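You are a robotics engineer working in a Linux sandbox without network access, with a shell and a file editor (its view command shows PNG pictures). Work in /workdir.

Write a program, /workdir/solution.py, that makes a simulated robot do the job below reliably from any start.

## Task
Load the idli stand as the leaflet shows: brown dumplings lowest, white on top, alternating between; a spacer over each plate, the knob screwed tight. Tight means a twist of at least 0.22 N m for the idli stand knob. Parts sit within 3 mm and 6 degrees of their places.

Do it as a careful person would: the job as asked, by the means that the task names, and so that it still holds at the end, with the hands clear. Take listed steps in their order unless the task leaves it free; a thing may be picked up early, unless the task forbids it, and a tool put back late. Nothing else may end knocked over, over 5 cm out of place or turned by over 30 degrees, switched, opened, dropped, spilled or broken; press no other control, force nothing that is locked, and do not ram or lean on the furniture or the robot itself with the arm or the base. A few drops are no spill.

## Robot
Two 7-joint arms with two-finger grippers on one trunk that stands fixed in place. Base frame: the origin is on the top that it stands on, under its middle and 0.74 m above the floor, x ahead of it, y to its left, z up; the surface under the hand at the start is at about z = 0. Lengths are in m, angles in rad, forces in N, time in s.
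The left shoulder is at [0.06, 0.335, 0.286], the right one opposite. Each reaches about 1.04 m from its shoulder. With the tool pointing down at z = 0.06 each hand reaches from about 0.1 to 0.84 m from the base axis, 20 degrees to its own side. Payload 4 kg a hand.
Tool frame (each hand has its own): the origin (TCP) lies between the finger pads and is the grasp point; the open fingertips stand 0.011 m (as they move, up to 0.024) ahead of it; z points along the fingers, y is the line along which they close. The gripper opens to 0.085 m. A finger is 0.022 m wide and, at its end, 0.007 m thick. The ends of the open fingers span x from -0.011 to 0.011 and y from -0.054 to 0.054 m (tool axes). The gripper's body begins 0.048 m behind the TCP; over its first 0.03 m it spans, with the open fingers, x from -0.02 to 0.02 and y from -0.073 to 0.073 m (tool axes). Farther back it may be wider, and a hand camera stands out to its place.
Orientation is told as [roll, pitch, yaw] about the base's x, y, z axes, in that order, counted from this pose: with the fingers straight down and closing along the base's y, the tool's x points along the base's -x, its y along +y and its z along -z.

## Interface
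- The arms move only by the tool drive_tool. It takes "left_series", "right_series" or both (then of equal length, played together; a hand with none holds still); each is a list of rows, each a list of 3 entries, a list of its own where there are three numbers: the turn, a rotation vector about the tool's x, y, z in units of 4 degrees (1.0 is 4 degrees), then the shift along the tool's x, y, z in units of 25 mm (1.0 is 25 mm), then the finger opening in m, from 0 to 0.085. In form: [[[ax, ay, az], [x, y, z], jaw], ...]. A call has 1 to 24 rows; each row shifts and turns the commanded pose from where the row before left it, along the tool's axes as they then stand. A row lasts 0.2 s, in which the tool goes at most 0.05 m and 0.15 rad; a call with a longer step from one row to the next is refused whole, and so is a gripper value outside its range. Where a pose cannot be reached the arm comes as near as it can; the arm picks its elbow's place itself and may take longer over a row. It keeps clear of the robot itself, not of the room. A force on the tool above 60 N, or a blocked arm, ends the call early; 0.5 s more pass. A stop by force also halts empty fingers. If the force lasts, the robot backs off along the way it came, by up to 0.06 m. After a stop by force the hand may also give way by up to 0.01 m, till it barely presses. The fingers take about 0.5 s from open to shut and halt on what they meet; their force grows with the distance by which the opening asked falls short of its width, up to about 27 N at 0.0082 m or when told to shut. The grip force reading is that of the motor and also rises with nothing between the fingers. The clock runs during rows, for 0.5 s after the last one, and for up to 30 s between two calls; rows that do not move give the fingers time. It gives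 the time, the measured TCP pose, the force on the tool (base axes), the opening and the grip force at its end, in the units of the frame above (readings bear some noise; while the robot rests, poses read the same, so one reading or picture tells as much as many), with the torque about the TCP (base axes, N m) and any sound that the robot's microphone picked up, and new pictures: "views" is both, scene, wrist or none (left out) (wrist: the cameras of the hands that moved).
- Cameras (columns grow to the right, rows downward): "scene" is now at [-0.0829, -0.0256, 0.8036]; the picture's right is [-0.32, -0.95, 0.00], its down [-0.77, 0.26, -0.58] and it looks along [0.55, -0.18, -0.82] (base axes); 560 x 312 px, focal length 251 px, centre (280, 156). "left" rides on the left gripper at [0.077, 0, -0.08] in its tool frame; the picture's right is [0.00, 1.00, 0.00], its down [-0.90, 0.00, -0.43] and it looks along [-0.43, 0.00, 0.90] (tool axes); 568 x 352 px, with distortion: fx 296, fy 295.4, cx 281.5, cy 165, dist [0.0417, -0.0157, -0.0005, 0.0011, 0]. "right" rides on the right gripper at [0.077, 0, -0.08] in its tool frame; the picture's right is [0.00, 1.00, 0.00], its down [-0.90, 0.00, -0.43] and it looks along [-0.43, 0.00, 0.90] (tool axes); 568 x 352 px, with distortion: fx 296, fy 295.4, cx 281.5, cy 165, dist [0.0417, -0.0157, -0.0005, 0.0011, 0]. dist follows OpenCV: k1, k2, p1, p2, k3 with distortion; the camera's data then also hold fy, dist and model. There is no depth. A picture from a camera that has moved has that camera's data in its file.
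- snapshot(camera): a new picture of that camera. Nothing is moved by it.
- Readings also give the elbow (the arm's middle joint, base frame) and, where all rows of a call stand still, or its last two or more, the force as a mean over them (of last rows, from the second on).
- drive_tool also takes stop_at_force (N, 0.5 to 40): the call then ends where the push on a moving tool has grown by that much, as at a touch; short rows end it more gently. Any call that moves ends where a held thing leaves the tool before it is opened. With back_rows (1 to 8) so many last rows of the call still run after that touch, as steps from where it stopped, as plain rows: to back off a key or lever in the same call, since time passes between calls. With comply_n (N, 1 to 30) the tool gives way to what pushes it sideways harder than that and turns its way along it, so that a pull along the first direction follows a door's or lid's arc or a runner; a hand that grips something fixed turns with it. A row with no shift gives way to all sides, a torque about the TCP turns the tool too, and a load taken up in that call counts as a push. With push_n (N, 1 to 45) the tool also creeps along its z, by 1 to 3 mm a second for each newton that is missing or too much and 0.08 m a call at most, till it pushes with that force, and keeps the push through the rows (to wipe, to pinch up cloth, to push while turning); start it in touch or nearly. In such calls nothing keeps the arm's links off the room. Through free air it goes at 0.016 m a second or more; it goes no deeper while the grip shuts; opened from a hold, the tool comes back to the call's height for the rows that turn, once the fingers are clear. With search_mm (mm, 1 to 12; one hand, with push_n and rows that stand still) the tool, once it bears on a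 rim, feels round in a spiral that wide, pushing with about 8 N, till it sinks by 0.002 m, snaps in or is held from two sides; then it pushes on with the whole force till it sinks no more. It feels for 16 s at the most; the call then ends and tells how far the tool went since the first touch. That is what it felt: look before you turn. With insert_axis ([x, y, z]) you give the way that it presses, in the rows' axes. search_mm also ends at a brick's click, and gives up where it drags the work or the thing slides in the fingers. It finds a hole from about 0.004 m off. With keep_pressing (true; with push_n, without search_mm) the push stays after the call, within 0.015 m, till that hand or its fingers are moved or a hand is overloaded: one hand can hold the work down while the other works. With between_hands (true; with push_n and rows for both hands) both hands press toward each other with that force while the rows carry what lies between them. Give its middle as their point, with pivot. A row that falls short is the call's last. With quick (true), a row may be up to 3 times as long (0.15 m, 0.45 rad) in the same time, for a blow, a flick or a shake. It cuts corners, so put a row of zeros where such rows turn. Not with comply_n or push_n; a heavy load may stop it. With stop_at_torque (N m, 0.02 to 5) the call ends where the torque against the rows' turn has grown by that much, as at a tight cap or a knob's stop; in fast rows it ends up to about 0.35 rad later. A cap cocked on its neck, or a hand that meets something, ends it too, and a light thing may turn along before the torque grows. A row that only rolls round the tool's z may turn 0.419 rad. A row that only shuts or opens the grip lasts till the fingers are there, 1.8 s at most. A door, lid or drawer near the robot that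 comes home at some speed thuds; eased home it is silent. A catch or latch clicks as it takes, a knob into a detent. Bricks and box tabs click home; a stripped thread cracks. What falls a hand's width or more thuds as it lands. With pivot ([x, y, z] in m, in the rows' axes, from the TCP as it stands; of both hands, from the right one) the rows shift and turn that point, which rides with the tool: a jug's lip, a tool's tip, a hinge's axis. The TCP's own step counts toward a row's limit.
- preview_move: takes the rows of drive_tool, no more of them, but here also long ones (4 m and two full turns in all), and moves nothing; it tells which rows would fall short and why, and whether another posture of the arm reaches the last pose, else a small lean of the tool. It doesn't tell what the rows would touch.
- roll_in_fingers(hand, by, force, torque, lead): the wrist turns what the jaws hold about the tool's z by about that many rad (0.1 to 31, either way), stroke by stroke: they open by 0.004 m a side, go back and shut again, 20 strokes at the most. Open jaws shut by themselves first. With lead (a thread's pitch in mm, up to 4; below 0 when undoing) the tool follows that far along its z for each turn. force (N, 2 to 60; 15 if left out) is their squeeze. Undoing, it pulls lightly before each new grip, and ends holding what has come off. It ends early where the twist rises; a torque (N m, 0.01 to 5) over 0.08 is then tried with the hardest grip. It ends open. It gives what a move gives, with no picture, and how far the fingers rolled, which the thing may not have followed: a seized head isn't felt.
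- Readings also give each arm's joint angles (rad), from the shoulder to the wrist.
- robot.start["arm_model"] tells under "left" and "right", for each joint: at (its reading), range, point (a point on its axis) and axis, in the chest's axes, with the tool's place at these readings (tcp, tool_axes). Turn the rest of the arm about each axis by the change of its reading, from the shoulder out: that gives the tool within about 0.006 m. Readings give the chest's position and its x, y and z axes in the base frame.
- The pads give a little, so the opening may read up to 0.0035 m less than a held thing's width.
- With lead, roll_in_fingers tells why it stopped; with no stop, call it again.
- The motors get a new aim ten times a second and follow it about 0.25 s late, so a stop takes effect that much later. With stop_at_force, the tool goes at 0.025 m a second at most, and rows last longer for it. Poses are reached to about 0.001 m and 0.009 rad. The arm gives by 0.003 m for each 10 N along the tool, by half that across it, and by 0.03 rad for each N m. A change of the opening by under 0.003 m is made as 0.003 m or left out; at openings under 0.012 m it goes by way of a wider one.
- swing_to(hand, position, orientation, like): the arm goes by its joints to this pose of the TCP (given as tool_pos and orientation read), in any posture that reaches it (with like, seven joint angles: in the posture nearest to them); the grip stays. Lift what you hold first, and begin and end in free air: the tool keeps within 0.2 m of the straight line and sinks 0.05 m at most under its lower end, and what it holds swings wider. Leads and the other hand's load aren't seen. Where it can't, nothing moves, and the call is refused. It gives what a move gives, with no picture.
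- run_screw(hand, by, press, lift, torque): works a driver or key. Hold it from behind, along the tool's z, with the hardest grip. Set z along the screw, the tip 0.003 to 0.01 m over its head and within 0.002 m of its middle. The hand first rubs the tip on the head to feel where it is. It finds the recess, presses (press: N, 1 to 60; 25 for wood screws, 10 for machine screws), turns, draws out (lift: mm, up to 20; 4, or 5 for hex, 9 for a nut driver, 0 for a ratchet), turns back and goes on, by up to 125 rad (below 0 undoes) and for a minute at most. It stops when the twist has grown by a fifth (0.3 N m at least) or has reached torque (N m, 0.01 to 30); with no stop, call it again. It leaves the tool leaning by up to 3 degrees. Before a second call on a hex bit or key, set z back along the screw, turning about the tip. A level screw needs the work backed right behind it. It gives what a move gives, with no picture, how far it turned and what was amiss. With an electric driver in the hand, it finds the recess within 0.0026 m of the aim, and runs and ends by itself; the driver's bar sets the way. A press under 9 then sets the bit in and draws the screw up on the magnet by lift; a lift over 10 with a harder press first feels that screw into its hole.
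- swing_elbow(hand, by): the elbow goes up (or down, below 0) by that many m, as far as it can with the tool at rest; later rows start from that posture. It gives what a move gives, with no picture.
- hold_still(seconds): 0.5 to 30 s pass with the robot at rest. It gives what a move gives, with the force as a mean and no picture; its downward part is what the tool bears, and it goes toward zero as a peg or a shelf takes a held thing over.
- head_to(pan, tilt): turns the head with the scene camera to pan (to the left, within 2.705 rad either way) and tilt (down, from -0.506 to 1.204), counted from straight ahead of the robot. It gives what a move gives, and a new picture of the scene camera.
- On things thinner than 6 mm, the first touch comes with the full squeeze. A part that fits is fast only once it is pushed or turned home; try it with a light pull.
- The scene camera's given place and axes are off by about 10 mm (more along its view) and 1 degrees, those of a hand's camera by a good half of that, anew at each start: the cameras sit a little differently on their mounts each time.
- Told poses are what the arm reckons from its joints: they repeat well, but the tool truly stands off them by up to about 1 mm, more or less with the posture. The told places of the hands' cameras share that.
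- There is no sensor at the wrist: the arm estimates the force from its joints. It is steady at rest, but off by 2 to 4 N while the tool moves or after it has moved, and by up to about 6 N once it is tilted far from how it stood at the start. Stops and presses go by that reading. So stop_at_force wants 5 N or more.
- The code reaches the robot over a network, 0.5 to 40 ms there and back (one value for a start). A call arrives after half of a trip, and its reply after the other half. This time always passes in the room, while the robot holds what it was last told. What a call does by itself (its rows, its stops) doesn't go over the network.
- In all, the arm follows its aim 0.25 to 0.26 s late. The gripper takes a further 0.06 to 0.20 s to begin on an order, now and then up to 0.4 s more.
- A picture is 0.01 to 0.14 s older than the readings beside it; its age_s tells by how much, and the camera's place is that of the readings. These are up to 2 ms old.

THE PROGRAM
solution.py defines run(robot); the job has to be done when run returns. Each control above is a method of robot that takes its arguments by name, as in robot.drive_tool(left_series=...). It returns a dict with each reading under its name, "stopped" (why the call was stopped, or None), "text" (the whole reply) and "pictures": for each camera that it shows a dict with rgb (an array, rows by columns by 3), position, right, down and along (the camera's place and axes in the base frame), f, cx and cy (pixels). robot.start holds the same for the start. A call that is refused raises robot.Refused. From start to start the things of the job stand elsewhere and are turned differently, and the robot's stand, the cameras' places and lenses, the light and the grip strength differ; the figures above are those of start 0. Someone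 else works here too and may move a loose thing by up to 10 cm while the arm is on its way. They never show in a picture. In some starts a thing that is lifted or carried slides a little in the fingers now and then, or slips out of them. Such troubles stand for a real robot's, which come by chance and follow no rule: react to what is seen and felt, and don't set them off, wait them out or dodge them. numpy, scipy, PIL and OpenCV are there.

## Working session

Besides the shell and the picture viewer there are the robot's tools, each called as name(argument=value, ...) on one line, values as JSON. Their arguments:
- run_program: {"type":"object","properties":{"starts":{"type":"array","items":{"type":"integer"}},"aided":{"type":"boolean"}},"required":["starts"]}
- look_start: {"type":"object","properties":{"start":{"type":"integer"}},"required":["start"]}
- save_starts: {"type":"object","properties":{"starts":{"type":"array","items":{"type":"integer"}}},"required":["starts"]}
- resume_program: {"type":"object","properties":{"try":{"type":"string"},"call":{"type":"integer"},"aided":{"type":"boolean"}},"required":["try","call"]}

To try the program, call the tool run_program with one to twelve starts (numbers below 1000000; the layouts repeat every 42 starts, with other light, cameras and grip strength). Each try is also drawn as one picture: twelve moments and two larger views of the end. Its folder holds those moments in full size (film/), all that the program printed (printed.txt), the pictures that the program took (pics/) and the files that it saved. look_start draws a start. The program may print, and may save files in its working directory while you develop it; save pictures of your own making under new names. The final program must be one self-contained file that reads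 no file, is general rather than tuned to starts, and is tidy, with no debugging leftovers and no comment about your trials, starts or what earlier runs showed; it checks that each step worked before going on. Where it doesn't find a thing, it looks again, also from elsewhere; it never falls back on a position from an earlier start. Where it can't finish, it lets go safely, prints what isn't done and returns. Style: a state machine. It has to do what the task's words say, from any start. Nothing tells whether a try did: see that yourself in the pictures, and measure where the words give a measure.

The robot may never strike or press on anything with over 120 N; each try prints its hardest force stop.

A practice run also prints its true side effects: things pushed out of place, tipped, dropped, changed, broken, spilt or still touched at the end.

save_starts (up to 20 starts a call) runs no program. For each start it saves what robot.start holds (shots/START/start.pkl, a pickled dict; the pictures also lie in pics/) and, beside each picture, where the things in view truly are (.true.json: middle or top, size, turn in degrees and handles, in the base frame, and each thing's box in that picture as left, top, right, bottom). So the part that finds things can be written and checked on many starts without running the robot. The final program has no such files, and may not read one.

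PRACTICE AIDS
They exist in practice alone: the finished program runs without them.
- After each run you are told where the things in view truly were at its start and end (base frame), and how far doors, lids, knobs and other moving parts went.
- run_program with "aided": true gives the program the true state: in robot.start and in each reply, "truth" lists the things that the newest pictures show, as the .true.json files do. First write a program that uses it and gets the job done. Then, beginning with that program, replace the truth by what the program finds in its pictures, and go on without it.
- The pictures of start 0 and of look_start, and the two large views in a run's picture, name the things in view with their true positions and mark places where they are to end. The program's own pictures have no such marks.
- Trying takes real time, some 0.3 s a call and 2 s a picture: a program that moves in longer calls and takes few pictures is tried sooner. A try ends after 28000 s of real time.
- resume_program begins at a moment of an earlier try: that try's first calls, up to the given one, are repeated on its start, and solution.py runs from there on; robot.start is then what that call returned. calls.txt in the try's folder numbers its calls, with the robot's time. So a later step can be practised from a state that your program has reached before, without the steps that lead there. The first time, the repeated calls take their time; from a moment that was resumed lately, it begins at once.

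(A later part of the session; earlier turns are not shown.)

```bash
cd /workdir; ls; ls src dev; wc -l src/*.py; cat dev/build.py; cat dev/w.py
```

```text
dev
pics
runs
shots
solution.py
src
start0
dev:
build.py
c1.py
c2.pkl
c2.py
col.py
core.py
crop.py
e1.py
e2.py
e3.py
ed.py
lay.py
lg.py
lib0.py
lib1.py
lk.py
m1.png
m2.png
meas.py
meas2.py
mont.py
o1.txt
o2.txt
p1.py
p2.py
p3.py
t1.py
t2.py
t3.py
t4.py
tab.py
th.py
top.py
tri.py
w.py
x0.pkl
x1.py
x1b.py
x2.py
x3.py
x4.py
x5.py
x6.py
x7.py
xb.py
z1.py
z2.py
z3.py
z4.py
z5.py
z6.py

src:
a_head.py
b_arm.py
d_view.py
e_room.py
f_things.py
f_when_seen.py
g_plan.py
h_world.py
k_rig.py
m_job.py
   86 src/a_head.py
  110 src/b_arm.py
   83 src/d_view.py
  122 src/e_room.py
  121 src/f_things.py
  251 src/f_when_seen.py
  149 src/g_plan.py
  269 src/h_world.py
  175 src/k_rig.py
  655 src/m_job.py
 2021 total
import glob,sys
core=''.join(open(f).read() for f in sorted(glob.glob('/workdir/src/*.py'))).rstrip()+'\n'
open('/workdir/dev/core.py','w').write(core)
extra=''.join('\n\n'+open('/workdir/dev/'+f).read() for f in sys.argv[1:] if f!='final')
if len(sys.argv)>1: open('/workdir/solution.py','w').write(core+extra)
import pickle as _pk, time as _tm, traceback as _tb
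_KINDS={'idli stand foot':STAND,'idli plate':PLATE,'brass spacer':SPACER,'ragi dumpling':BROWN,'rice dumpling':WHITE}
def _thing(t):
    k=_KINDS[t['name']]; th=Thing(k,at_height(t['centre'],0 if k is STAND else t['centre'][2]-k.height/2),turn(2,np.radians(t['yaw']))); th.raw=t; return th
def run(robot):
    np.set_printoptions(precision=1,suppress=True,linewidth=200)
    log=open('log.txt','w',buffering=1); looks=[]; G={'truth':[],'state':'','calls':0}; t0=_tm.time()
    def L(*a): print(*a,file=log)
    def mm(v): return (np.asarray(v)*1e3).round(1)
    def err(th):
        c=[t for t in G['truth'] if t.kind is th.kind]
        if not c: return 'n/a'
        t=min(c,key=lambda t:np.linalg.norm(t.at-th.at))
        return f"{mm(th.at-t.at)}"+(f" yaw{wrap(th.yaw-t.yaw,np.pi/2)/DEG:.1f}" if th.kind is PLATE else '')+f" tilt{th.tilt/DEG:.0f}/{t.raw['tilt']}"
    class R:
        Refused=robot.Refused; start=robot.start
        def __getattr__(s,name):
            def f(**kw):
                r=getattr(robot,name)(**kw); G['calls']+=1
                if r.get('truth') is not None: G['truth']=[_thing(t) for t in r['truth'] if t['name'] in _KINDS]; G['raw']=r['truth']
                x=[l[:100] for l in r.get('text','').split('\n') if 'heard' in l or 'went since' in l]
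                if name=='swing_to' and np.linalg.norm(np.array(r[kw['hand']+'_tool_pos'])-kw['position'])>0.004: L('     swing off',G['calls'],mm(np.array(r[kw['hand']+'_tool_pos'])-kw['position']),np.round(kw['like'],2).tolist(),r[kw['hand']+'_joint angles'],r['text'][:150])
                if r.get('stopped') or x:
                    h=job.hand; L('     *',G['calls'],name,(r.get('stopped') or '')[:75],x or '',mm(r[h.side+'_tool_pos']),'F',r[h.side+'_ft_force'],'Tz',r[h.side+'_wrist_torque'][2],'w',r[h.side+'_width'],r[h.side+'_grasp_force'])
                return r
            return f
    job=Job(R()); W=job.world
    _look=Hand.look
    def look(h):
        v=_look(h); looks.append(dict(pic=v.picture,pose=h.pose,width=h.width,side=h.side,mount=h.mount,truth=G.get('raw'),state=G['state'],done=job.done,hidden=cv2.imencode('.png',v.hidden)[1],
            load=h.load and (h.load.kind.name,h.load.at.copy(),h.load.axes.copy()),things=[(t.kind.name,t.at.copy(),t.axes.copy(),t in W.stack) for t in W.things()]))
        looks[-1]['pic']=dict(v.picture,rgb=cv2.imencode('.png',v.rgb)[1]); return v
    Hand.look=look
    _cl=Job.check_load
    def cl(s,v):
        a=s.hand.held; ok=_cl(s,v); L('   load',len(looks)-1,ok,'before',err(a),'after',err(s.hand.held),'w',s.hand.width,s.hand.reading('grasp_force')); return ok
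    Job.check_load=cl
    _cal=globals()['calibrate']
    def cal(v,s):
        m,sc=_cal(v,s); L('   mount',(m[:3]/DEG).round(2).tolist(),mm(m[3:]),'scatter %.2f'%sc,[len(x.holes) for x in s]); return m,sc
    globals()['calibrate']=cal
    _th=Job.take_hold
    def th(h,k):
        if job.plan and G['state']=='pick': L('   part err',err(job.plan.part))
        _th(h,k); L('   hold',h.width,h.reading('grasp_force'))
    Job.take_hold=staticmethod(th)
    _lg=job.let_go
    def lg(o):
        if G['state']=='fill':
            T=[t for t in G['truth'] if t.kind is PLATE and abs(t.at[2]-W.top().at[2])<0.004]
            if T: G['well']=min((well_of(T[0],i) for i in range(4)),key=lambda w:gap(w,job.goal().at))
        _lg(o)
    job.let_go=lg
    def wrapstate(name):
        f=getattr(job,name)
        def g():
            G['state']=name; n=len(looks); c=G['calls']
            try: r=f()
            except Trouble as e: L(f'{name} [{c}] looks {n}-{len(looks)-1} TROUBLE {e}',[(t.kind.name,mm(t.at).tolist(),t.raw['tilt']) for t in G['truth'] if t.raw['tilt']>2]); raise
            p=job.plan; x=''
            if name=='choose' and p: x=f'#{job.done} {p.part.kind.name} {p.side} lean {p.lean/DEG:.0f} cost {p.cost:.1f} from {mm(p.part.at)} to {mm(p.goal.at)} -> {r.name}'
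            if name in('aim','carry','locate') and W.stand: x='top err '+err(W.top())
            if name=='thread': x='plate/spacer '+str(mm(job.hand.pose[0]))
            if name=='check' and r is State.CHOOSE:
                t=W.stack[-1]; x='goal-truth '+err(t)+' top '+err(W.top())
                D=[d for d in G['truth'] if d.kind is t.kind and np.linalg.norm(d.at-t.at)<0.012]
                if t.kind in DUMPLINGS and D and 'well' in G: x+=f" INWELL {gap(D[0].at,G['well'])*1e3:.1f}" 
            if name=='survey': x=f'table {mm(W.table.centre)} {W.table.heading/DEG:.0f} leaflet {mm(W.leaflet.centre)} tray {mm(W.tray.centre)} {W.tray.heading/DEG:.0f}'
            if name=='search': x=f'lacking {[W.lacking(k) for k in SUPPLY]}'
            if x or name not in('pick','set_down','fill'): L(f'{name} [{c}] looks {n}-{len(looks)-1} t{job.rig.state["t"]:.0f} r{_tm.time()-t0:.0f}',x)
            return r
        setattr(job,name,g)
    for st in State:
        if st is not State.END: wrapstate(st.name.lower())
    try: job.run()
    except Exception: print(_tb.format_exc()[-900:]); L(_tb.format_exc())
    finally: _pk.dump(looks,open('looks.pkl','wb'))
    print('tilted',[(t.kind.name,mm(t.at).tolist(),t.raw['tilt']) for t in G['truth'] if t.raw['tilt']>2])
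    print('done',job.done,'troubles',job.troubles,'real',round(_tm.time()-t0))
```

```bash
cd /workdir; cat src/m_job.py | head -520
```

```text
# ---------------------------------------------------------------- the job

@dataclass(frozen=True)
class Step:
    """One part of the leaflet's build."""
    kind: Kind
    tier: int
    well: int = 0

    def __str__(self):
        return "the knob" if self.kind is KNOB else f"{self.kind.name} of tier {self.tier + 1}"


FILLINGS = ((BROWN,) * 4, (BROWN, WHITE) * 2, (WHITE,) * 4)
RECIPE = [step for tier, filling in enumerate(FILLINGS) for step in (
    Step(PLATE, tier), Step(SPACER, tier), *(Step(kind, tier, well) for well, kind in enumerate(filling)))]
RECIPE.append(Step(KNOB, len(FILLINGS)))

MOST_TRIES, MOST_TROUBLES = 12, 60
SNUG = 0.0022               # how near to the middle of its well a dumpling has to be seen
PITCH = 0.00125
SEAT_TWIST, PROOF_TWIST = 0.45, 0.33

State = Enum("State", "SURVEY SEARCH LOCATE CHOOSE CALIBRATE AIM PICK CARRY THREAD FILL SCREW TIGHTEN CHECK "
                      "RECOVER PUT_BACK SET_DOWN FINISH GIVE_UP END")


class Job:
    """The state machine. Each state is the method of that name, and returns the next state."""

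    def __init__(self, robot):
        self.rig = Rig(robot)
        self.world = World({side: hand.arm for side, hand in self.rig.hands.items()})
        self.hand = self.rig.hands["right"]     # the hand at work; the other one is parked
        self.plan = None                        # the transfer under way
        self.done = 0                           # steps of the recipe that are done
        self.tries = 0                          # setbacks at the present step
        self.fumbles = 0                        # setbacks with the part that is in the hand
        self.troubles = 0
        self.hints = []                         # where missing parts were last known to be
        self.written_off = 0                    # parts that the last search did not find
        self.unsure = False                     # whether a part went to the stand and has not been checked
        self.astray = False                     # whether the stand was missed at its place
        self.tight = False                      # whether the knob has borne the proof twist

    def run(self):
        state = State.SURVEY
        while state is not State.END:
            try:
                state = getattr(self, state.name.lower())()
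            except Trouble as trouble:
                print(f"{state.name}: {trouble}")
                self.tries += 1
                self.troubles += 1
                if state in (State.FINISH, State.GIVE_UP):
                    state = State.END
                elif self.tries > MOST_TRIES or self.troubles > MOST_TROUBLES:
                    state = State.GIVE_UP
                else:
                    state = State.RECOVER if self.world.tray else State.SURVEY

    # ------------------------------------------------------------ helpers

    def joints(self):
        return {side: hand.joints for side, hand in self.rig.hands.items()}

    def goal(self):
        """Where the present step's part belongs, by the latest look at the stand."""
        step, top = RECIPE[self.done], self.world.top()
        seat = at_height(top.at, COLLAR_TOP + TIER * step.tier)
        if step.kind is PLATE:
            first = self.world.stack[0] if self.world.stack else top
            return Thing(PLATE, seat, turn(2, first.yaw + 45 * DEG * step.tier))
        if step.kind in DUMPLINGS:
            return Thing(step.kind, well_of(top, step.well))
        return Thing(step.kind, seat + HUB_TOP * UP * (step.kind is SPACER))

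    def building(self):
        """Whether the transfer under way goes onto the stand, rather than to a spot on the table."""
        return self.world.on_stand(self.plan.goal)

    def follow(self, hand, goal, obstacles):
        """Swings a hand to a posture; False if there is no free way."""
        if travel_cost(hand.joints, goal) < 0.02:
            return True
        upright = hand.pose[1].T @ UP if hand.load else None
        stops = route(hand.arm, obstacles, hand.joints, goal, hand.balls(), upright)
        for joints in stops or []:
            hand.swing(joints)
        return stops is not None

    def park(self, hand):
        other, rest = self.rig.hands[opposite(hand.side)], self.world.parked[hand.side]
        if travel_cost(hand.joints, rest) > 0.3 and not self.follow(
                hand, rest, self.world.obstacles((other.side, other.joints))):
            raise Trouble(f"no free way to park the {hand.side} arm")

    def try_travel(self, side, joints):
        """Makes this the hand at work and takes it to a posture; False if there is no free way."""
        self.park(self.rig.hands[opposite(side)])
        self.hand = self.rig.hands[side]
        return self.follow(self.hand, joints, self.world.around(side))

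    def travel(self, side, joints):
        if not self.try_travel(side, joints):
            raise Trouble(f"no free way for the {side} arm")

    def look_at(self, point, distance, sides=SIDES, leans=(20, 40, 60)):
        """A picture of a point from above, by the hand that gets one most easily; None if neither does."""
        options = [(cost + 0.3 * travel_cost(joints, self.rig.hands[side].joints) + (side != self.hand.side),
                    side, joints)
                   for side in sides for cost, joints in self.world.viewpoints(side, point, distance, leans)]
        for _, side, joints in sorted(options, key=lambda option: option[0])[:12:4]:
            if self.try_travel(side, joints):
                return self.hand.look()
        return None

    def aim_anew(self, goal):
        """Gives the held part another goal; False if the hand has no good way down to it."""
        world, hand, plan = self.world, self.hand, self.plan
        headings = HEADINGS
        if world.keyed(goal):
            headings = plan.pick_heading + goal.yaw - plan.part.yaw + np.arange(4) * 90 * DEG
        rated = world.approaches(hand.side, goal, plan.lean, headings, world.around(hand.side))
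        costs = np.nan_to_num(rated.cost + 0.3 * travel_cost(rated.joints, hand.joints), nan=np.inf).ravel()
        if costs.min() < 7:
            plan.goal, plan.place_joints = goal, rated.joints.reshape(-1, 7)[costs.argmin()]
        return costs.min() < 7

    def observe(self, view):
        before = list(self.world.loose)
        self.world.observe(view)
        self.hints += [part.at for part in before if part not in self.world.loose]

    def missing(self):
        return sum(max(self.world.lacking(kind), 0) for kind in SUPPLY) + (self.world.stand is None)

    # ------------------------------------------------------------ getting to know the table

    def survey(self):
        """Finds the table, the leaflet and the tray, and gets both arms out of the way."""
        world = self.world
        views = [self.rig.masked(View(self.rig.robot.snapshot(camera="scene")["pictures"]["scene"]))]
        for hand in self.rig.hands.values():
            hand.move(at_height(hand.pose[0], 0.45), step=0.04)
        views += [self.rig.look_from_head(pan, 0.95) for pan in (-0.7, 0.7, 0.0)]
        world.table, world.leaflet = find_leaflet(views, find_table(views))
        world.choose_parking()
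        tray = find_tray(views, world.table.centre, 0.7, 0.006)
        view = self.look_at(world.leaflet.world((0, -LEAFLET_DEPTH / 2, 0)), 0.42)
        if view:
            rough, world.leaflet = world.leaflet, refine_leaflet([view], world.leaflet)
            world.table = Patch(world.table.centre + world.leaflet.centre - rough.centre,
                                world.leaflet.heading, TABLE_SIZE)
        view = self.look_at(tray.centre, 0.40)
        if view is None:
            raise Trouble("neither hand can look at the tray")
        world.tray = find_tray([view], tray.centre, 0.24, 0.002)
        self.observe(view)
        return State.SEARCH

    def search(self):
        """Looks over the table, closer and from elsewhere each round, until no part is missing."""
        world = self.world
        looks = [(at_height(hint, 0), distance) for distance in (0.30, 0.40) for hint in self.hints[-2:]]
        for distance, columns, rows in ((0.40, (0, -0.3, 0.3), (0.08, -0.18)),
                                        (0.32, (-0.12, 0.12, -0.36, 0.36, -0.56, 0.56), (0.14, -0.08, -0.3))):
            looks += [(world.table.world((x, y, 0)), distance) for x in columns for y in rows]
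        for point, distance in looks:
            if not self.missing():
                break
            view = self.look_at(point, distance)
            if view:
                self.observe(view)
        self.hints, self.written_off = [], self.missing()
        if world.stand is None or not self.candidates():
            raise Trouble(f"nothing found for {RECIPE[self.done]}" if world.stand else "the stand is not found")
        return State.CHOOSE

    def locate(self):
        """Looks for the stand round its last place."""
        world = self.world
        for distance, leans in ((0.42, (20, 40, 60)), (0.34, (20, 40, 60)), (0.48, (0, 20))):
            view = self.look_at(world.top().at, distance, leans=leans)
            if view and world.follow_stand(view):
                self.astray = False
                return State.CHOOSE
        raise Trouble("the stand is not found")

    def calibrate(self):
        """Measures how the camera sits on the hand, from several views of one plate."""
        world, side = self.world, self.plan.side
        plates = [part for part in world.loose + [world.top()] if part.kind is PLATE]
        offers = [(plate, [joints for distance in (0.19, 0.26, 0.37) for cost, joints in world.viewpoints(
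            side, plate.middle, distance, (20, 42, 3)) if cost < 4]) for plate in plates]
        plate, choices = max(offers, key=lambda offer: len(offer[1]))
        if len(choices) < 6:
            raise Trouble(f"the {side} hand has no good view of a plate")
        choices, arm = np.array(choices), world.arms[side]
        positions, axes = arm.forward(choices)[:2]
        traits = np.c_[axes[:, :, 0], 2 * axes[:, :, 2], 6 * positions]
        novelty, views, sightings = np.full(len(choices), 3.0), [], []
        for _ in range(10):
            best = np.argmax(novelty - 0.12 * travel_cost(choices, self.rig.hands[side].joints))
            novelty = np.minimum(novelty, np.linalg.norm(traits - traits[best], axis=1))
            self.travel(side, choices[best])
            view = self.hand.look()
            guess = Thing(PLATE, plate.at, sightings[0].thing.axes) if sightings else plate
            sighting = find_near(view, guess, STACKED, lambda s: recognised(s) and len(s.holes) >= 6)
            if sighting is None or gap(sighting.thing.at, plate.at) > 0.025:
                self.observe(view)
                if plate not in world.things():
                    raise Trouble("the plate to measure the camera by is not where it was")
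            else:
                views.append(view)
                sightings.append(sighting)
            if len(views) == 7:
                break
        if len(views) < 4:
            raise Trouble("the plate's holes do not show well enough")
        sightings[0].thing = Thing(PLATE, at_height(sightings[0].thing.at, plate.at[2]), turn(2, sightings[0].thing.yaw))
        mount, scatter = calibrate(views, sightings)
        if scatter > 1.6:
            raise Trouble("the pictures of the plate disagree")
        self.hand.mount = mount
        return State.CHOOSE

    # ------------------------------------------------------------ deciding

    def candidates(self):
        """The loose parts that would do for the present step: any on the stand, or else all; the nearest first."""
        parts = [part for part in self.world.loose if part.kind is RECIPE[self.done].kind]
        return sorted(list(filter(self.world.on_stand, parts)) or parts, key=lambda part: gap(part.at, self.goal().at))

    def workable(self, options):
        """The first of these transfers for whose carrying there is a free way; later ones after setbacks."""
        skip = self.tries // 2 % max(len(options), 1)
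        for option in (options[skip:] + options[:skip])[:5]:
            arm, part = self.world.arms[option.side], option.part
            position, axes = arm.forward(option.pick_joints)[:2]
            load = part.seen_from(position - self.world.hover(part) * UP, axes)
            balls = np.vstack([hand_balls(part.kind.width), load.balls()])
            if route(arm, self.world.around(option.side, [part]), option.pick_joints, option.place_joints,
                     balls, axes.T @ UP):
                return option
        return None

    def staging(self, part, goal):
        """A transfer that puts a part where it can be taken for its goal."""
        world = self.world
        for point in world.free_spots(part)[::3][:25]:
            moved = Thing(part.kind, at_height(point, 0), turn(2, part.yaw))
            world.loose.remove(part)
            onward = world.transfers(moved, goal, world.parked)
            world.loose.append(part)
            plan = onward and onward[0].cost < 4 and self.workable(world.transfers(part, moved, self.joints()))
            if plan:
                return plan
        return None

    def preparation(self):
        """A transfer that is needed before building: the stand into reach, or a small part away from it."""
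        world = self.world
        if not world.can_build_at(world.stand.at):
            spots = world.stand.at + np.vstack([ring(radius, 0, 16) for radius in (0.02, 0.03, 0.04, 0.046)])
            for point in spots:
                plan = world.can_build_at(point, 2.0) and self.workable(
                    world.transfers(world.stand, Thing(STAND, point), self.joints()))
                if plan:
                    return plan
        for part in world.loose:
            if part.kind in (SPACER, KNOB) and not world.stays_in_reach(part):
                seat = Thing(part.kind, at_height(world.stand.at, COLLAR_TOP + TIER * (3 if part.kind is KNOB else 0.6)))
                plan = self.staging(part, seat)
                if plan:
                    return plan
        return None

    def choose(self):
        """Picks the next transfer."""
        if self.done == len(RECIPE):
            return State.FINISH
        if self.astray:
            return State.LOCATE
        if self.missing() > self.written_off or not self.world.stand or not self.candidates():
            return State.SEARCH
        goal, parts = self.goal(), self.candidates()
        if self.world.on_stand(parts[0]) and goal.kind in DUMPLINGS and gap(parts[0].at, goal.at) < SNUG:
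            self.world.loose.remove(parts[0])
            return State.CHECK
        plans = chain([self.preparation()] if self.done == 0 else [],
                      (self.workable(self.world.transfers(part, goal, self.joints())) for part in parts),
                      (self.staging(part, goal) for part in parts))
        self.plan = next(filter(None, plans), None)
        if self.plan is None:
            raise Trouble(f"no way found to place {RECIPE[self.done]}")
        if self.rig.hands[self.plan.side].mount is None:
            return State.CALIBRATE
        return State.AIM if self.plan.goal.kind is PLATE and self.building() else State.PICK

    # ------------------------------------------------------------ one transfer

    def aim(self):
        """Finds the rod from where the plate will be held, as the plate will hide it."""
        self.travel(self.plan.side, self.plan.place_joints)
        self.expect_stand(self.hand.look())
        return State.PICK

    def expect_stand(self, view):
        """Follows the stand in a picture, which has to show it where the transfer under way leads."""
        self.astray = self.world.follow_stand(view) is None
        if self.astray or gap(self.goal().at, self.plan.goal.at) > 0.012:
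            raise Trouble("the stand is not where it was")

    def pick(self):
        """Looks at the part from above, takes it and lifts it."""
        world, plan = self.world, self.plan
        part, kind, planned = plan.part, plan.part.kind, plan.part.at.copy()
        self.travel(plan.side, plan.pick_joints)
        hand = self.hand
        view = hand.look()
        accept = (lambda sighting: in_place(sighting, part)) if world.on_stand(part) else confirmed
        sighting = find_near(view, part, STANDING, accept, [other for other in world.things() if other is not part])
        if sighting is None:
            if part in world.loose:
                world.loose.remove(part)
            self.hints.append(planned)
            self.observe(view)
            raise Trouble(f"the {kind.name} is not where it was")
        part.at, part.axes = sighting.thing.at, sighting.thing.axes
        self.observe(view)
        free = world.approaches(plan.side, part, plan.lean, np.array([plan.pick_heading]), world.around(plan.side, [part]))
        if gap(part.at, planned) > 0.012 or not np.isfinite(free.cost).any():
            raise Trouble(f"the way down to the {kind.name} has to be planned anew")
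        grip = part.at + grip_offset(kind, plan.pick_heading, plan.lean)
        hand.opening = kind.clear
        hand.move(grip + world.hover(part) * UP, tool_axes(plan.pick_heading, plan.lean))
        hand.reach(grip + 0.03 * UP)
        hand.reach(grip, step=0.008, stop_at_force=7)
        self.take_hold(hand, kind)
        hand.load = part.seen_from(*hand.pose)
        hand.load.at[1] = 0
        self.fumbles = 0
        if part in world.loose:
            world.loose.remove(part)
        hand.rise(world.hover(part) if kind is not STAND else 0.01, step=0.015)
        return State.CARRY

    @staticmethod
    def take_hold(hand, kind):
        """Shuts the fingers on a rigid part; closes in on a dumpling by steps that cannot crush it."""
        if kind in DUMPLINGS:
            hand.grip(0.041)
            for _ in range(3):
                hand.grip(0.0375)
                hand.grip(0.034)
                if hand.width < 0.0345:
                    break
        else:
            hand.grip(0.0)
            if abs(hand.width - kind.width) > 0.004:
                raise Trouble(f"the fingers did not shut on the {kind.name}")

    def check_load(self, view):
        """Measures how the part sits in the fingers; False if it is not seen there."""
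        hand, kind = self.hand, self.hand.load.kind
        if kind not in DUMPLINGS and abs(hand.width - kind.width) > 0.004:
            return False
        along = turn(2, bearing((0, 0), hand.pose[1][:, 1]))
        ways = (freedom((0.0005, 0.003, 0.003), (0.05, 0.02, 0.02), along) if kind is PLATE
                else freedom((0.0005, 0.001 if kind in DUMPLINGS else 0.002, 0.002), (), along))
        for reach in (0.003, 0.008):
            sighting = fit(view, hand.held, ways, reach)
            if in_fingers(sighting):
                hand.load = sighting.thing.seen_from(*hand.pose)
                return True
        return False

    def peek(self):
        """Looks past the held part, whether the stand is still where it was."""
        world, hand, top = self.world, self.hand, self.world.top()
        leans = self.plan.lean / DEG - np.array([15, 30] if hand.load.kind is PLATE else [0, 15])
        options = [(cost + 0.3 * travel_cost(joints, hand.joints) + 0.6 * travel_cost(joints, self.plan.place_joints),
                    joints) for sight in PAST_LOAD for distance in (0.33, 0.40)
                   for cost, joints in world.viewpoints(hand.side, top.middle, distance, leans, sight, hand.balls())]
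        for _ in range(2):
            if not options:
                break
            best = min(options, key=lambda option: option[0])[1]
            options = [option for option in options if travel_cost(option[1], best) > 0.5]
            if self.try_travel(hand.side, best):
                view = hand.look()
                view.cover(hand.held.place(1.05 * hand.held.skin(24)))
                self.astray = world.follow_stand(view, slack=0.009) is None
                if not self.astray:
                    break
        if self.astray:
            raise Trouble("the stand is not where it was")

    def carry(self):
        """Brings the part over its place, and looks at both."""
        hand, kind = self.hand, self.hand.load.kind
        if kind is STAND:
            return State.SET_DOWN
        if self.building() and (kind is PLATE or self.astray):
            self.peek()
        if self.building() and gap(self.goal().at, self.plan.goal.at) > 0.008 and not self.aim_anew(self.goal()):
            return State.PUT_BACK
        self.travel(hand.side, self.plan.place_joints)
        self.unsure = self.building()
        if kind is KNOB and self.building():
            hand.roll(-hand.roll_left(-1))
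        view = hand.look()
        if not self.check_load(view):
            raise Trouble(f"the {kind.name} does not sit in the fingers as it did")
        if not self.building():
            return State.SET_DOWN
        if kind is not PLATE:
            view.cover(hand.held.place(1.1 * hand.held.skin(24)))
            self.expect_stand(view)
        return State.SCREW if kind is KNOB else State.FILL if kind in DUMPLINGS else State.THREAD

    def present(self, goal, z, **options):
        """Holds the part level over a goal, with its base at height z."""
        hand, part = self.hand, self.hand.held
        axes = Rotation.align_vectors([UP], [part.axes[:, 2]])[0].as_matrix() @ hand.pose[1]
        if self.world.keyed(goal):
            axes = turn(2, wrap(goal.yaw - hand.load.carried_to(np.zeros(3), axes).yaw, 90 * DEG)) @ axes
        hand.reach(at_height(goal.at, z), axes, hand.load.at, **options)

    def let_go(self, opening):
        """Opens the fingers and goes straight up from the part."""
        hand, part = self.hand, self.hand.held
        hand.load = None
        hand.grip(opening)
        hand.rise(self.world.hover(part))
        hand.grip(0.085)

    def feel_for_rod(self, goal):
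        """Dabs the held part down, each time where the rod is likeliest, until it passes the rod's shoulder."""
        hand = self.hand
        offsets = level_grid((0, 0), 0.004, 0.00025)
        chance = 1 / (1 + (np.linalg.norm(offsets, axis=-1) / 0.0015) ** 2) ** 2
        for _ in range(24):
            best = offsets.reshape(-1, 3)[ndimage.gaussian_filter(chance, 1.5, mode="constant").argmax()]
            self.present(Thing(goal.kind, goal.at + best, goal.axes), ROD_TOP + 0.005)
            hand.rise(-0.032, step=0.005, stop_at_force=5)
            miss = np.linalg.norm(offsets - at_height(hand.held.at - goal.at, 0), axis=-1)
            if hand.held.at[2] > (ROD_TOP + ROD_SHOULDER) / 2:
                chance *= 1 - 0.9 * np.exp(-(miss / 0.0012) ** 4)
            else:
                chance *= (1 - 0.85 * np.exp(-(miss / 0.0006) ** 4)) * (0.05 + np.exp(-(miss / 0.0018) ** 4))
                if hand.held.at[2] > ROD_SHOULDER - 0.007:
                    hand.nudge_down(8)
                if hand.held.at[2] < ROD_SHOULDER - 0.007:
                    return
            hand.rise(ROD_TOP + 0.005 - hand.held.at[2])
        raise Trouble(f"the {goal.kind.name} does not find the rod")

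    def thread(self):
        """Lowers a plate or a spacer down the rod until it rests."""
        hand, goal = self.hand, self.goal()
        self.feel_for_rod(goal)
        for _ in range(5):
            hand.rise(goal.at[2] - 0.006 - hand.held.at[2], step=0.006, stop_at_force=6)
            stuck_at = hand.held.at[2]
            if stuck_at < goal.at[2] + 0.003:
                break
            hand.nudge_down(10)
            if hand.held.at[2] > stuck_at - 0.003:
                if stuck_at < goal.at[2] + 0.009:
                    break
                hand.rise(0.004)
        else:
            raise Trouble(f"the {goal.kind.name} does not go down the rod")
        self.let_go(goal.kind.clear)
        return State.CHECK

    def fill(self):
        """Puts a dumpling into its well, after a close look at the plate."""
        hand, goal, top = self.hand, self.goal(), self.world.top()
        self.present(goal, goal.at[2] + 0.025)
        view = hand.look()
        view.cover(hand.held.place(1.1 * hand.held.skin(24)))
        cover_rod(view, self.world.stand)
        sighting = fit(view, top, STACKED, 0.003)
        if sighting and len(sighting.holes) >= 3:
            well = well_of(sighting.thing, RECIPE[self.done].well)
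            if gap(well, goal.at) < 0.004:
                goal.at[:2] = well[:2]
        self.present(goal, goal.at[2] + 0.002, step=0.006, within=0.0005)
        self.let_go(0.044)
        return State.CHECK

    def screw(self):
        """Sets the knob on the rod and gives it the first turn, in which it has to sink."""
        hand = self.hand
        self.present(self.goal(), ROD_TOP + 0.006, within=0.0004)
        hand.rise(-0.014, step=0.003, stop_at_force=6)
        hand.press_down(6)
        start, stroke = hand.pose[0][2], hand.roll_left(1)
        hand.roll(stroke, step=0.3, push_n=6)
        sunk = start - hand.pose[0][2]
        hand.move(hand.pose[0])
        if sunk < 0.4 * PITCH * stroke / (2 * np.pi):
            hand.roll(-hand.roll_left(-1))
            raise Trouble("the knob did not catch the thread")
        hand.load = None
        return State.TIGHTEN

    def tighten(self):
        """Runs the knob down stroke by stroke, pressing the stand to the table, and proves it tight."""
        seat = self.goal().at + 0.004 * UP + grip_offset(KNOB, 0.0, 0.0)
        if np.linalg.norm(self.hand.pose[0] - seat) > 0.02:
            self.travel(self.plan.side, self.plan.place_joints)
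            self.expect_stand(self.hand.look())
            self.hand.reach(seat + 0.035 * UP)
        hand = self.hand
```

```bash
cd /workdir; cat src/m_job.py | sed -n 520,700p; cat src/k_rig.py
```

```text
        def regrip(back):
            hand.move(hand.pose[0])
            hand.grip(KNOB.clear)
            if back:
                hand.roll(-hand.roll_left(-1))
            hand.reach(seat, tool_axes(bearing((0, 0), hand.pose[1][:, 0]), 0.0), within=0.001)
            self.take_hold(hand, KNOB)

        for number in range(14):
            regrip(back=True)
            if hand.roll(hand.roll_left(1), step=0.3, push_n=10 if number < 4 else 20, stop_at_torque=SEAT_TWIST):
                regrip(back=hand.roll_left(1) < 1.2)
                if hand.roll(min(hand.roll_left(1), 1.8), step=0.09, push_n=20, stop_at_torque=PROOF_TWIST):
                    break
        else:
            raise Trouble("the knob does not get tight")
        self.tight = True
        hand.grip(KNOB.clear)
        hand.rise(0.07)
        hand.grip(0.085)
        return State.CHECK

    def sight_goal(self, view):
        """The present step's part at its place in a picture, or None."""
        world, kind = self.world, RECIPE[self.done].kind
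        if kind is PLATE:
            return world.follow_stand(view, self.goal())
        if world.follow_stand(view) is None:
            return None
        if kind in DUMPLINGS:
            cover_rod(view, world.stand)
        goal = self.goal()
        if kind is KNOB and not self.tight:
            goal.at[2] += 0.004
        sighting = fit(view, goal, STANDING if kind in DUMPLINGS else STACKED, 0.006)
        return sighting if in_place(sighting, goal) else None

    def check(self):
        """Looks whether the present step's part sits in its place; from elsewhere too, if it does not show."""
        world, kind = self.world, RECIPE[self.done].kind
        self.unsure = False
        views = chain([self.hand.look()], (self.look_at(self.goal().at, distance, [self.hand.side], leans)
                                           for distance, leans in ((0.26, (20, 40)), (0.40, (20, 40, 60)))))
        for view in filter(None, views):
            sighting = self.sight_goal(view)
            if sighting:
                break
        else:
            self.hints.append(world.stand.at)
            raise Trouble(f"{RECIPE[self.done]} is not seen in its place")
        if kind is KNOB and not self.tight:
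            self.unsure = True
            return State.TIGHTEN
        part, goal = sighting.thing, self.goal()
        if kind in DUMPLINGS and gap(part.at, goal.at) > SNUG or world.keyed(goal) and (
                abs(wrap(part.yaw - goal.yaw, 90 * DEG)) > 3 * DEG):
            world.loose.append(Thing(kind, at_height(part.at, goal.at[2]), turn(2, part.yaw)))
            raise Trouble(f"{RECIPE[self.done]} has to be set right")
        world.stack.append(Thing(kind, goal.at, turn(2, part.yaw)))
        self.done, self.tries = self.done + 1, 0
        self.observe(view)
        return State.CHOOSE

    # ------------------------------------------------------------ when it goes otherwise

    def recover(self):
        """Gets the hand clear, and finds out whether it still has its part."""
        hand = self.hand
        hand.aim = hand.pose
        self.fumbles += 1
        if hand.load:
            self.hints.append(hand.held.at)
            if not self.check_load(hand.look()):
                self.fumbles += 1
                if not hand.feels_load():
                    hand.load = None
        if not hand.load:
            hand.grip(max(hand.opening, hand.width + 0.012) if hand.width < 0.07 else 0.085)
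        near = self.world.stand and gap(hand.pose[0], self.world.stand.at) < 0.15
        height = max((ROD_TOP + 0.07 if near else 0.12) - hand.pose[0][2], 0.005)
        if hand.rise(height, step=0.015, stop_at_force=12) and hand.load:
            self.let_go(hand.load.kind.clear)
        if hand.load:
            return State.CARRY if self.fumbles < 3 else State.PUT_BACK
        hand.grip(0.085)
        return State.CHECK if self.unsure else State.CHOOSE

    def put_back(self):
        """Takes a part that cannot go on to its goal to a free place, where it can be taken anew."""
        world, part = self.world, self.plan.part
        home = [part.at] if part.kind in DUMPLINGS and not world.on_stand(part) else []
        for point in chain(home, world.free_spots(part)[::2][:30]):
            if self.aim_anew(Thing(part.kind, point)) and self.try_travel(self.hand.side, self.plan.place_joints):
                self.unsure = False
                return State.SET_DOWN
        raise Trouble(f"there is no place to put the {part.kind.name} down")

    def set_down(self):
        """Puts the held part on the table or on the tray."""
        hand, goal = self.hand, self.plan.goal
        if goal.kind in DUMPLINGS:
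            self.present(goal, goal.at[2] + 0.015)
            self.present(goal, goal.at[2] + 0.002, step=0.005)
        else:
            above = 0.01 if goal.kind is STAND else 0.03
            self.present(goal, goal.at[2] + above)
            hand.rise(-above - 0.008, step=0.004, stop_at_force=5)
        self.let_go(goal.kind.clear)
        if goal.kind is STAND:
            self.world.stand.at = goal.at
        else:
            self.world.loose.append(goal)
        self.observe(hand.look())
        return State.CHOOSE

    def finish(self):
        self.park(self.hand)
        print("The idli stand is loaded and its knob is tight.")
        return State.END

    def give_up(self):
        """Sets down what is in the hand, gets clear and tells what is left."""
        print(f"Not done: {RECIPE[self.done]} and the {len(RECIPE) - self.done - 1} steps after it.")
        hand = self.hand
        hand.aim = hand.pose
        if hand.load:
            hand.rise(-hand.held.at[2], step=0.006, stop_at_force=5)
            hand.load = None
        hand.grip(min(hand.width + 0.02, 0.085))
        hand.move(at_height(hand.pose[0], max(hand.pose[0][2], ROD_TOP + 0.09)))
        return State.END


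def run(robot):
    Job(robot).run()

# ---------------------------------------------------------------- moving and looking

ARM_GIVE = 0.0006           # m by which the commanded pose leads the tool for each N of push


class Trouble(Exception):
    """A step did not go as planned; the state machine looks again and tries anew."""


def finger_hulls(opening):
    """Corner points, in the tool frame, of convex pieces that cover the fingers in a picture."""
    tip, half = fingertip(opening), opening / 2
    pad = [(x, half + y, tip - z) for x in (-0.0115, 0.0115) for y in (-0.0005, 0.008) for z in (-0.0005, 0.04)]
    link = [(x, y, z) for x in (-0.015, 0.015) for y, z in (
        (half + 0.002, tip - 0.022), (half + 0.016, tip - 0.018), (0.075, -0.055), (half + 0.002, -0.06))]
    return [np.array(piece) * (1, side, 1) for piece in (pad, link) for side in (-1, 1)]


class Hand:
    """One arm with its gripper and camera."""

    def __init__(self, rig, side):
        self.rig, self.side = rig, side
        self.arm = Arm(rig.robot.start, side)
        self.mount = None       # the correction of the camera's told pose, once measured
        self.load = None        # the part that it holds, in the tool frame
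        self.opening = 0.085
        self.aim = self.pose

    def reading(self, name):
        return np.array(self.rig.state[f"{self.side}_{name}"], float)

    @property
    def pose(self):
        return self.reading("tool_pos"), axes_from_angles(self.reading("orientation"))

    @property
    def joints(self):
        return self.reading("joint angles")

    @property
    def width(self):
        return float(self.reading("width"))

    @property
    def held(self):
        """The part that it holds, in the base frame."""
        return self.load.carried_to(*self.pose)

    def feels_load(self):
        """Whether the fingers press on something."""
        return self.width > 0.005 and self.reading("grasp_force") > (0.45 if self.load.kind in DUMPLINGS else 10)

    def balls(self):
        return np.vstack([hand_balls(self.width)] + ([self.load.balls()] if self.load else []))

    def play(self, rows, **options):
        """Drives rows of (turn, shift) in tool axes; returns why they were stopped, or None."""
        series = [[np.divide(spin, 4 * DEG).tolist(), np.divide(shift, 0.025).tolist(), self.opening]
                  for spin, shift in rows]
        stopped = None
        while series and not stopped:
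            stopped = self.rig.call("drive_tool", **{f"{self.side}_series": series[:24]}, **options)["stopped"]
            series = series[24:]
        if stopped and self.load and "left the tool" in stopped:
            self.aim = self.pose
            raise Trouble(f"the {self.load.kind.name} slipped")
        return stopped

    def move(self, position, axes=None, step=0.025, **options):
        """Goes straight to a pose. Returns why the move was stopped, or None."""
        start, start_axes = self.aim
        axes = start_axes if axes is None else axes
        spin = rotation_vector(start_axes.T @ axes)
        count = max(1, int(np.ceil(max(np.linalg.norm(position - start) / step, np.linalg.norm(spin) / 0.1))))
        stopped = self.play([(spin / count, (position - start) / count @ start_axes @ rotation(spin * i / count))
                             for i in range(count)], **options)
        there = np.linalg.norm(self.pose[0] - position) < 0.004 and not stopped
        self.aim = (np.array(position), axes) if there else self.pose
        return stopped

    def rise(self, height, **options):
        return self.move(self.aim[0] + height * UP, **options)

    def reach(self, target, axes=None, point=np.zeros(3), within=0.0006, **options):
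        """Brings a point of the tool frame to a target, and corrects what the readings show to be left."""
        axes = self.aim[1] if axes is None else axes
        stopped = self.move(target - axes @ point, axes, **options)
        for tolerance in (0.012, 0.006, 0.004):
            error = target - self.pose[0] - self.pose[1] @ point
            if stopped or np.linalg.norm(error) > tolerance:
                raise Trouble(f"the {self.side} hand did not get there ({stopped or 'it fell short'})")
            if np.abs(error).max() < within:
                break
            stopped = self.move(self.aim[0] + 0.8 * error)

    def grip(self, opening):
        self.opening = float(opening)
        self.play([(np.zeros(3), np.zeros(3))] * 2)

    def roll(self, angle, step=0.4, **options):
        """Turns about the tool's z, with any push built up first. Returns whether a rising twist stopped it."""
        count = int(np.ceil(abs(angle) / step))
        push = options.get("push_n", 0)
        still = [(np.zeros(3), np.zeros(3))] * (4 if push else 0)
        stopped = self.play(still + [(angle / count * UP, np.zeros(3)) for _ in range(count)], **options)
        position, axes = self.pose
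        self.aim = (position if stopped else position + ARM_GIVE * push * axes[:, 2] if push else self.aim[0]), axes
        return bool(stopped) and "torque" in stopped

    def roll_left(self, direction):
        """How far the wrist can still roll that way (+1 or -1) about the tool's z."""
        ends = np.sort(self.arm.limits[6] * self.arm.sign[6] * direction)
        return ends[1] - 0.15 - self.joints[6] * self.arm.sign[6] * direction

    def press_down(self, force):
        self.play([(np.zeros(3), np.zeros(3))] * 4, push_n=force, insert_axis=(-UP @ self.pose[1]).tolist())
        self.aim = self.pose[0] - ARM_GIVE * force * UP, self.aim[1]

    def nudge_down(self, force):
        """Presses down for a moment, then eases off."""
        before = self.pose[0][2]
        self.press_down(force)
        if self.pose[0][2] < before - 0.003:
            self.aim = self.pose[0], self.aim[1]
        else:
            self.rise(ARM_GIVE * force)

    def swing(self, joints):
        position, axes = self.arm.forward(joints)[:2]
        reply = self.rig.call("swing_to", hand=self.side, position=position.tolist(),
                              orientation=angles_from_axes(axes).tolist(), like=joints.tolist())
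        self.aim = position, axes
        if reply["stopped"] or np.linalg.norm(self.pose[0] - position) > 0.008:
            self.aim = self.pose
            raise Trouble(f"the {self.side} arm's swing was stopped ({reply['stopped']})")

    def look(self):
        view = View(self.rig.robot.snapshot(camera=self.side)["pictures"][self.side], self.mount)
        return self.rig.masked(view, self)


class Rig:
    """The robot: its two hands, its head and its latest readings."""

    def __init__(self, robot):
        self.robot = robot
        self.state = robot.start
        self.hands = {side: Hand(self, side) for side in SIDES}

    def call(self, name, **arguments):
        try:
            self.state = getattr(self.robot, name)(**arguments)
        except self.robot.Refused as refusal:
            raise Trouble(f"{name} was refused ({refusal})") from None
        return self.state

    def masked(self, view, carrier=None):
        """Marks where the robot itself shows in a picture taken by a hand or by the head."""
        view.hide(np.array([(x, y, z, 0.7 * radius) for x, y, radius, top in TRUNK[1:]
                            for z in np.arange(0.02, top, 0.04)] + [(0, 0, 0.01, 0.06)]))
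        for hand in self.hands.values():
            view.hide(np.array([(*hand.arm.shoulder[:2], z, 0.05) for z in np.arange(0.02, 0.32, 0.04)]))
            if hand is not carrier:
                view.hide(hand.arm.balls(hand.joints, hand_balls(hand.width)))
        if carrier:
            position, axes = carrier.pose
            for piece in finger_hulls(carrier.width):
                view.cover(position + piece @ axes.T)
        return view

    def look_from_head(self, pan, tilt):
        return self.masked(View(self.call("head_to", pan=pan, tilt=tilt)["pictures"]["scene"]))
```

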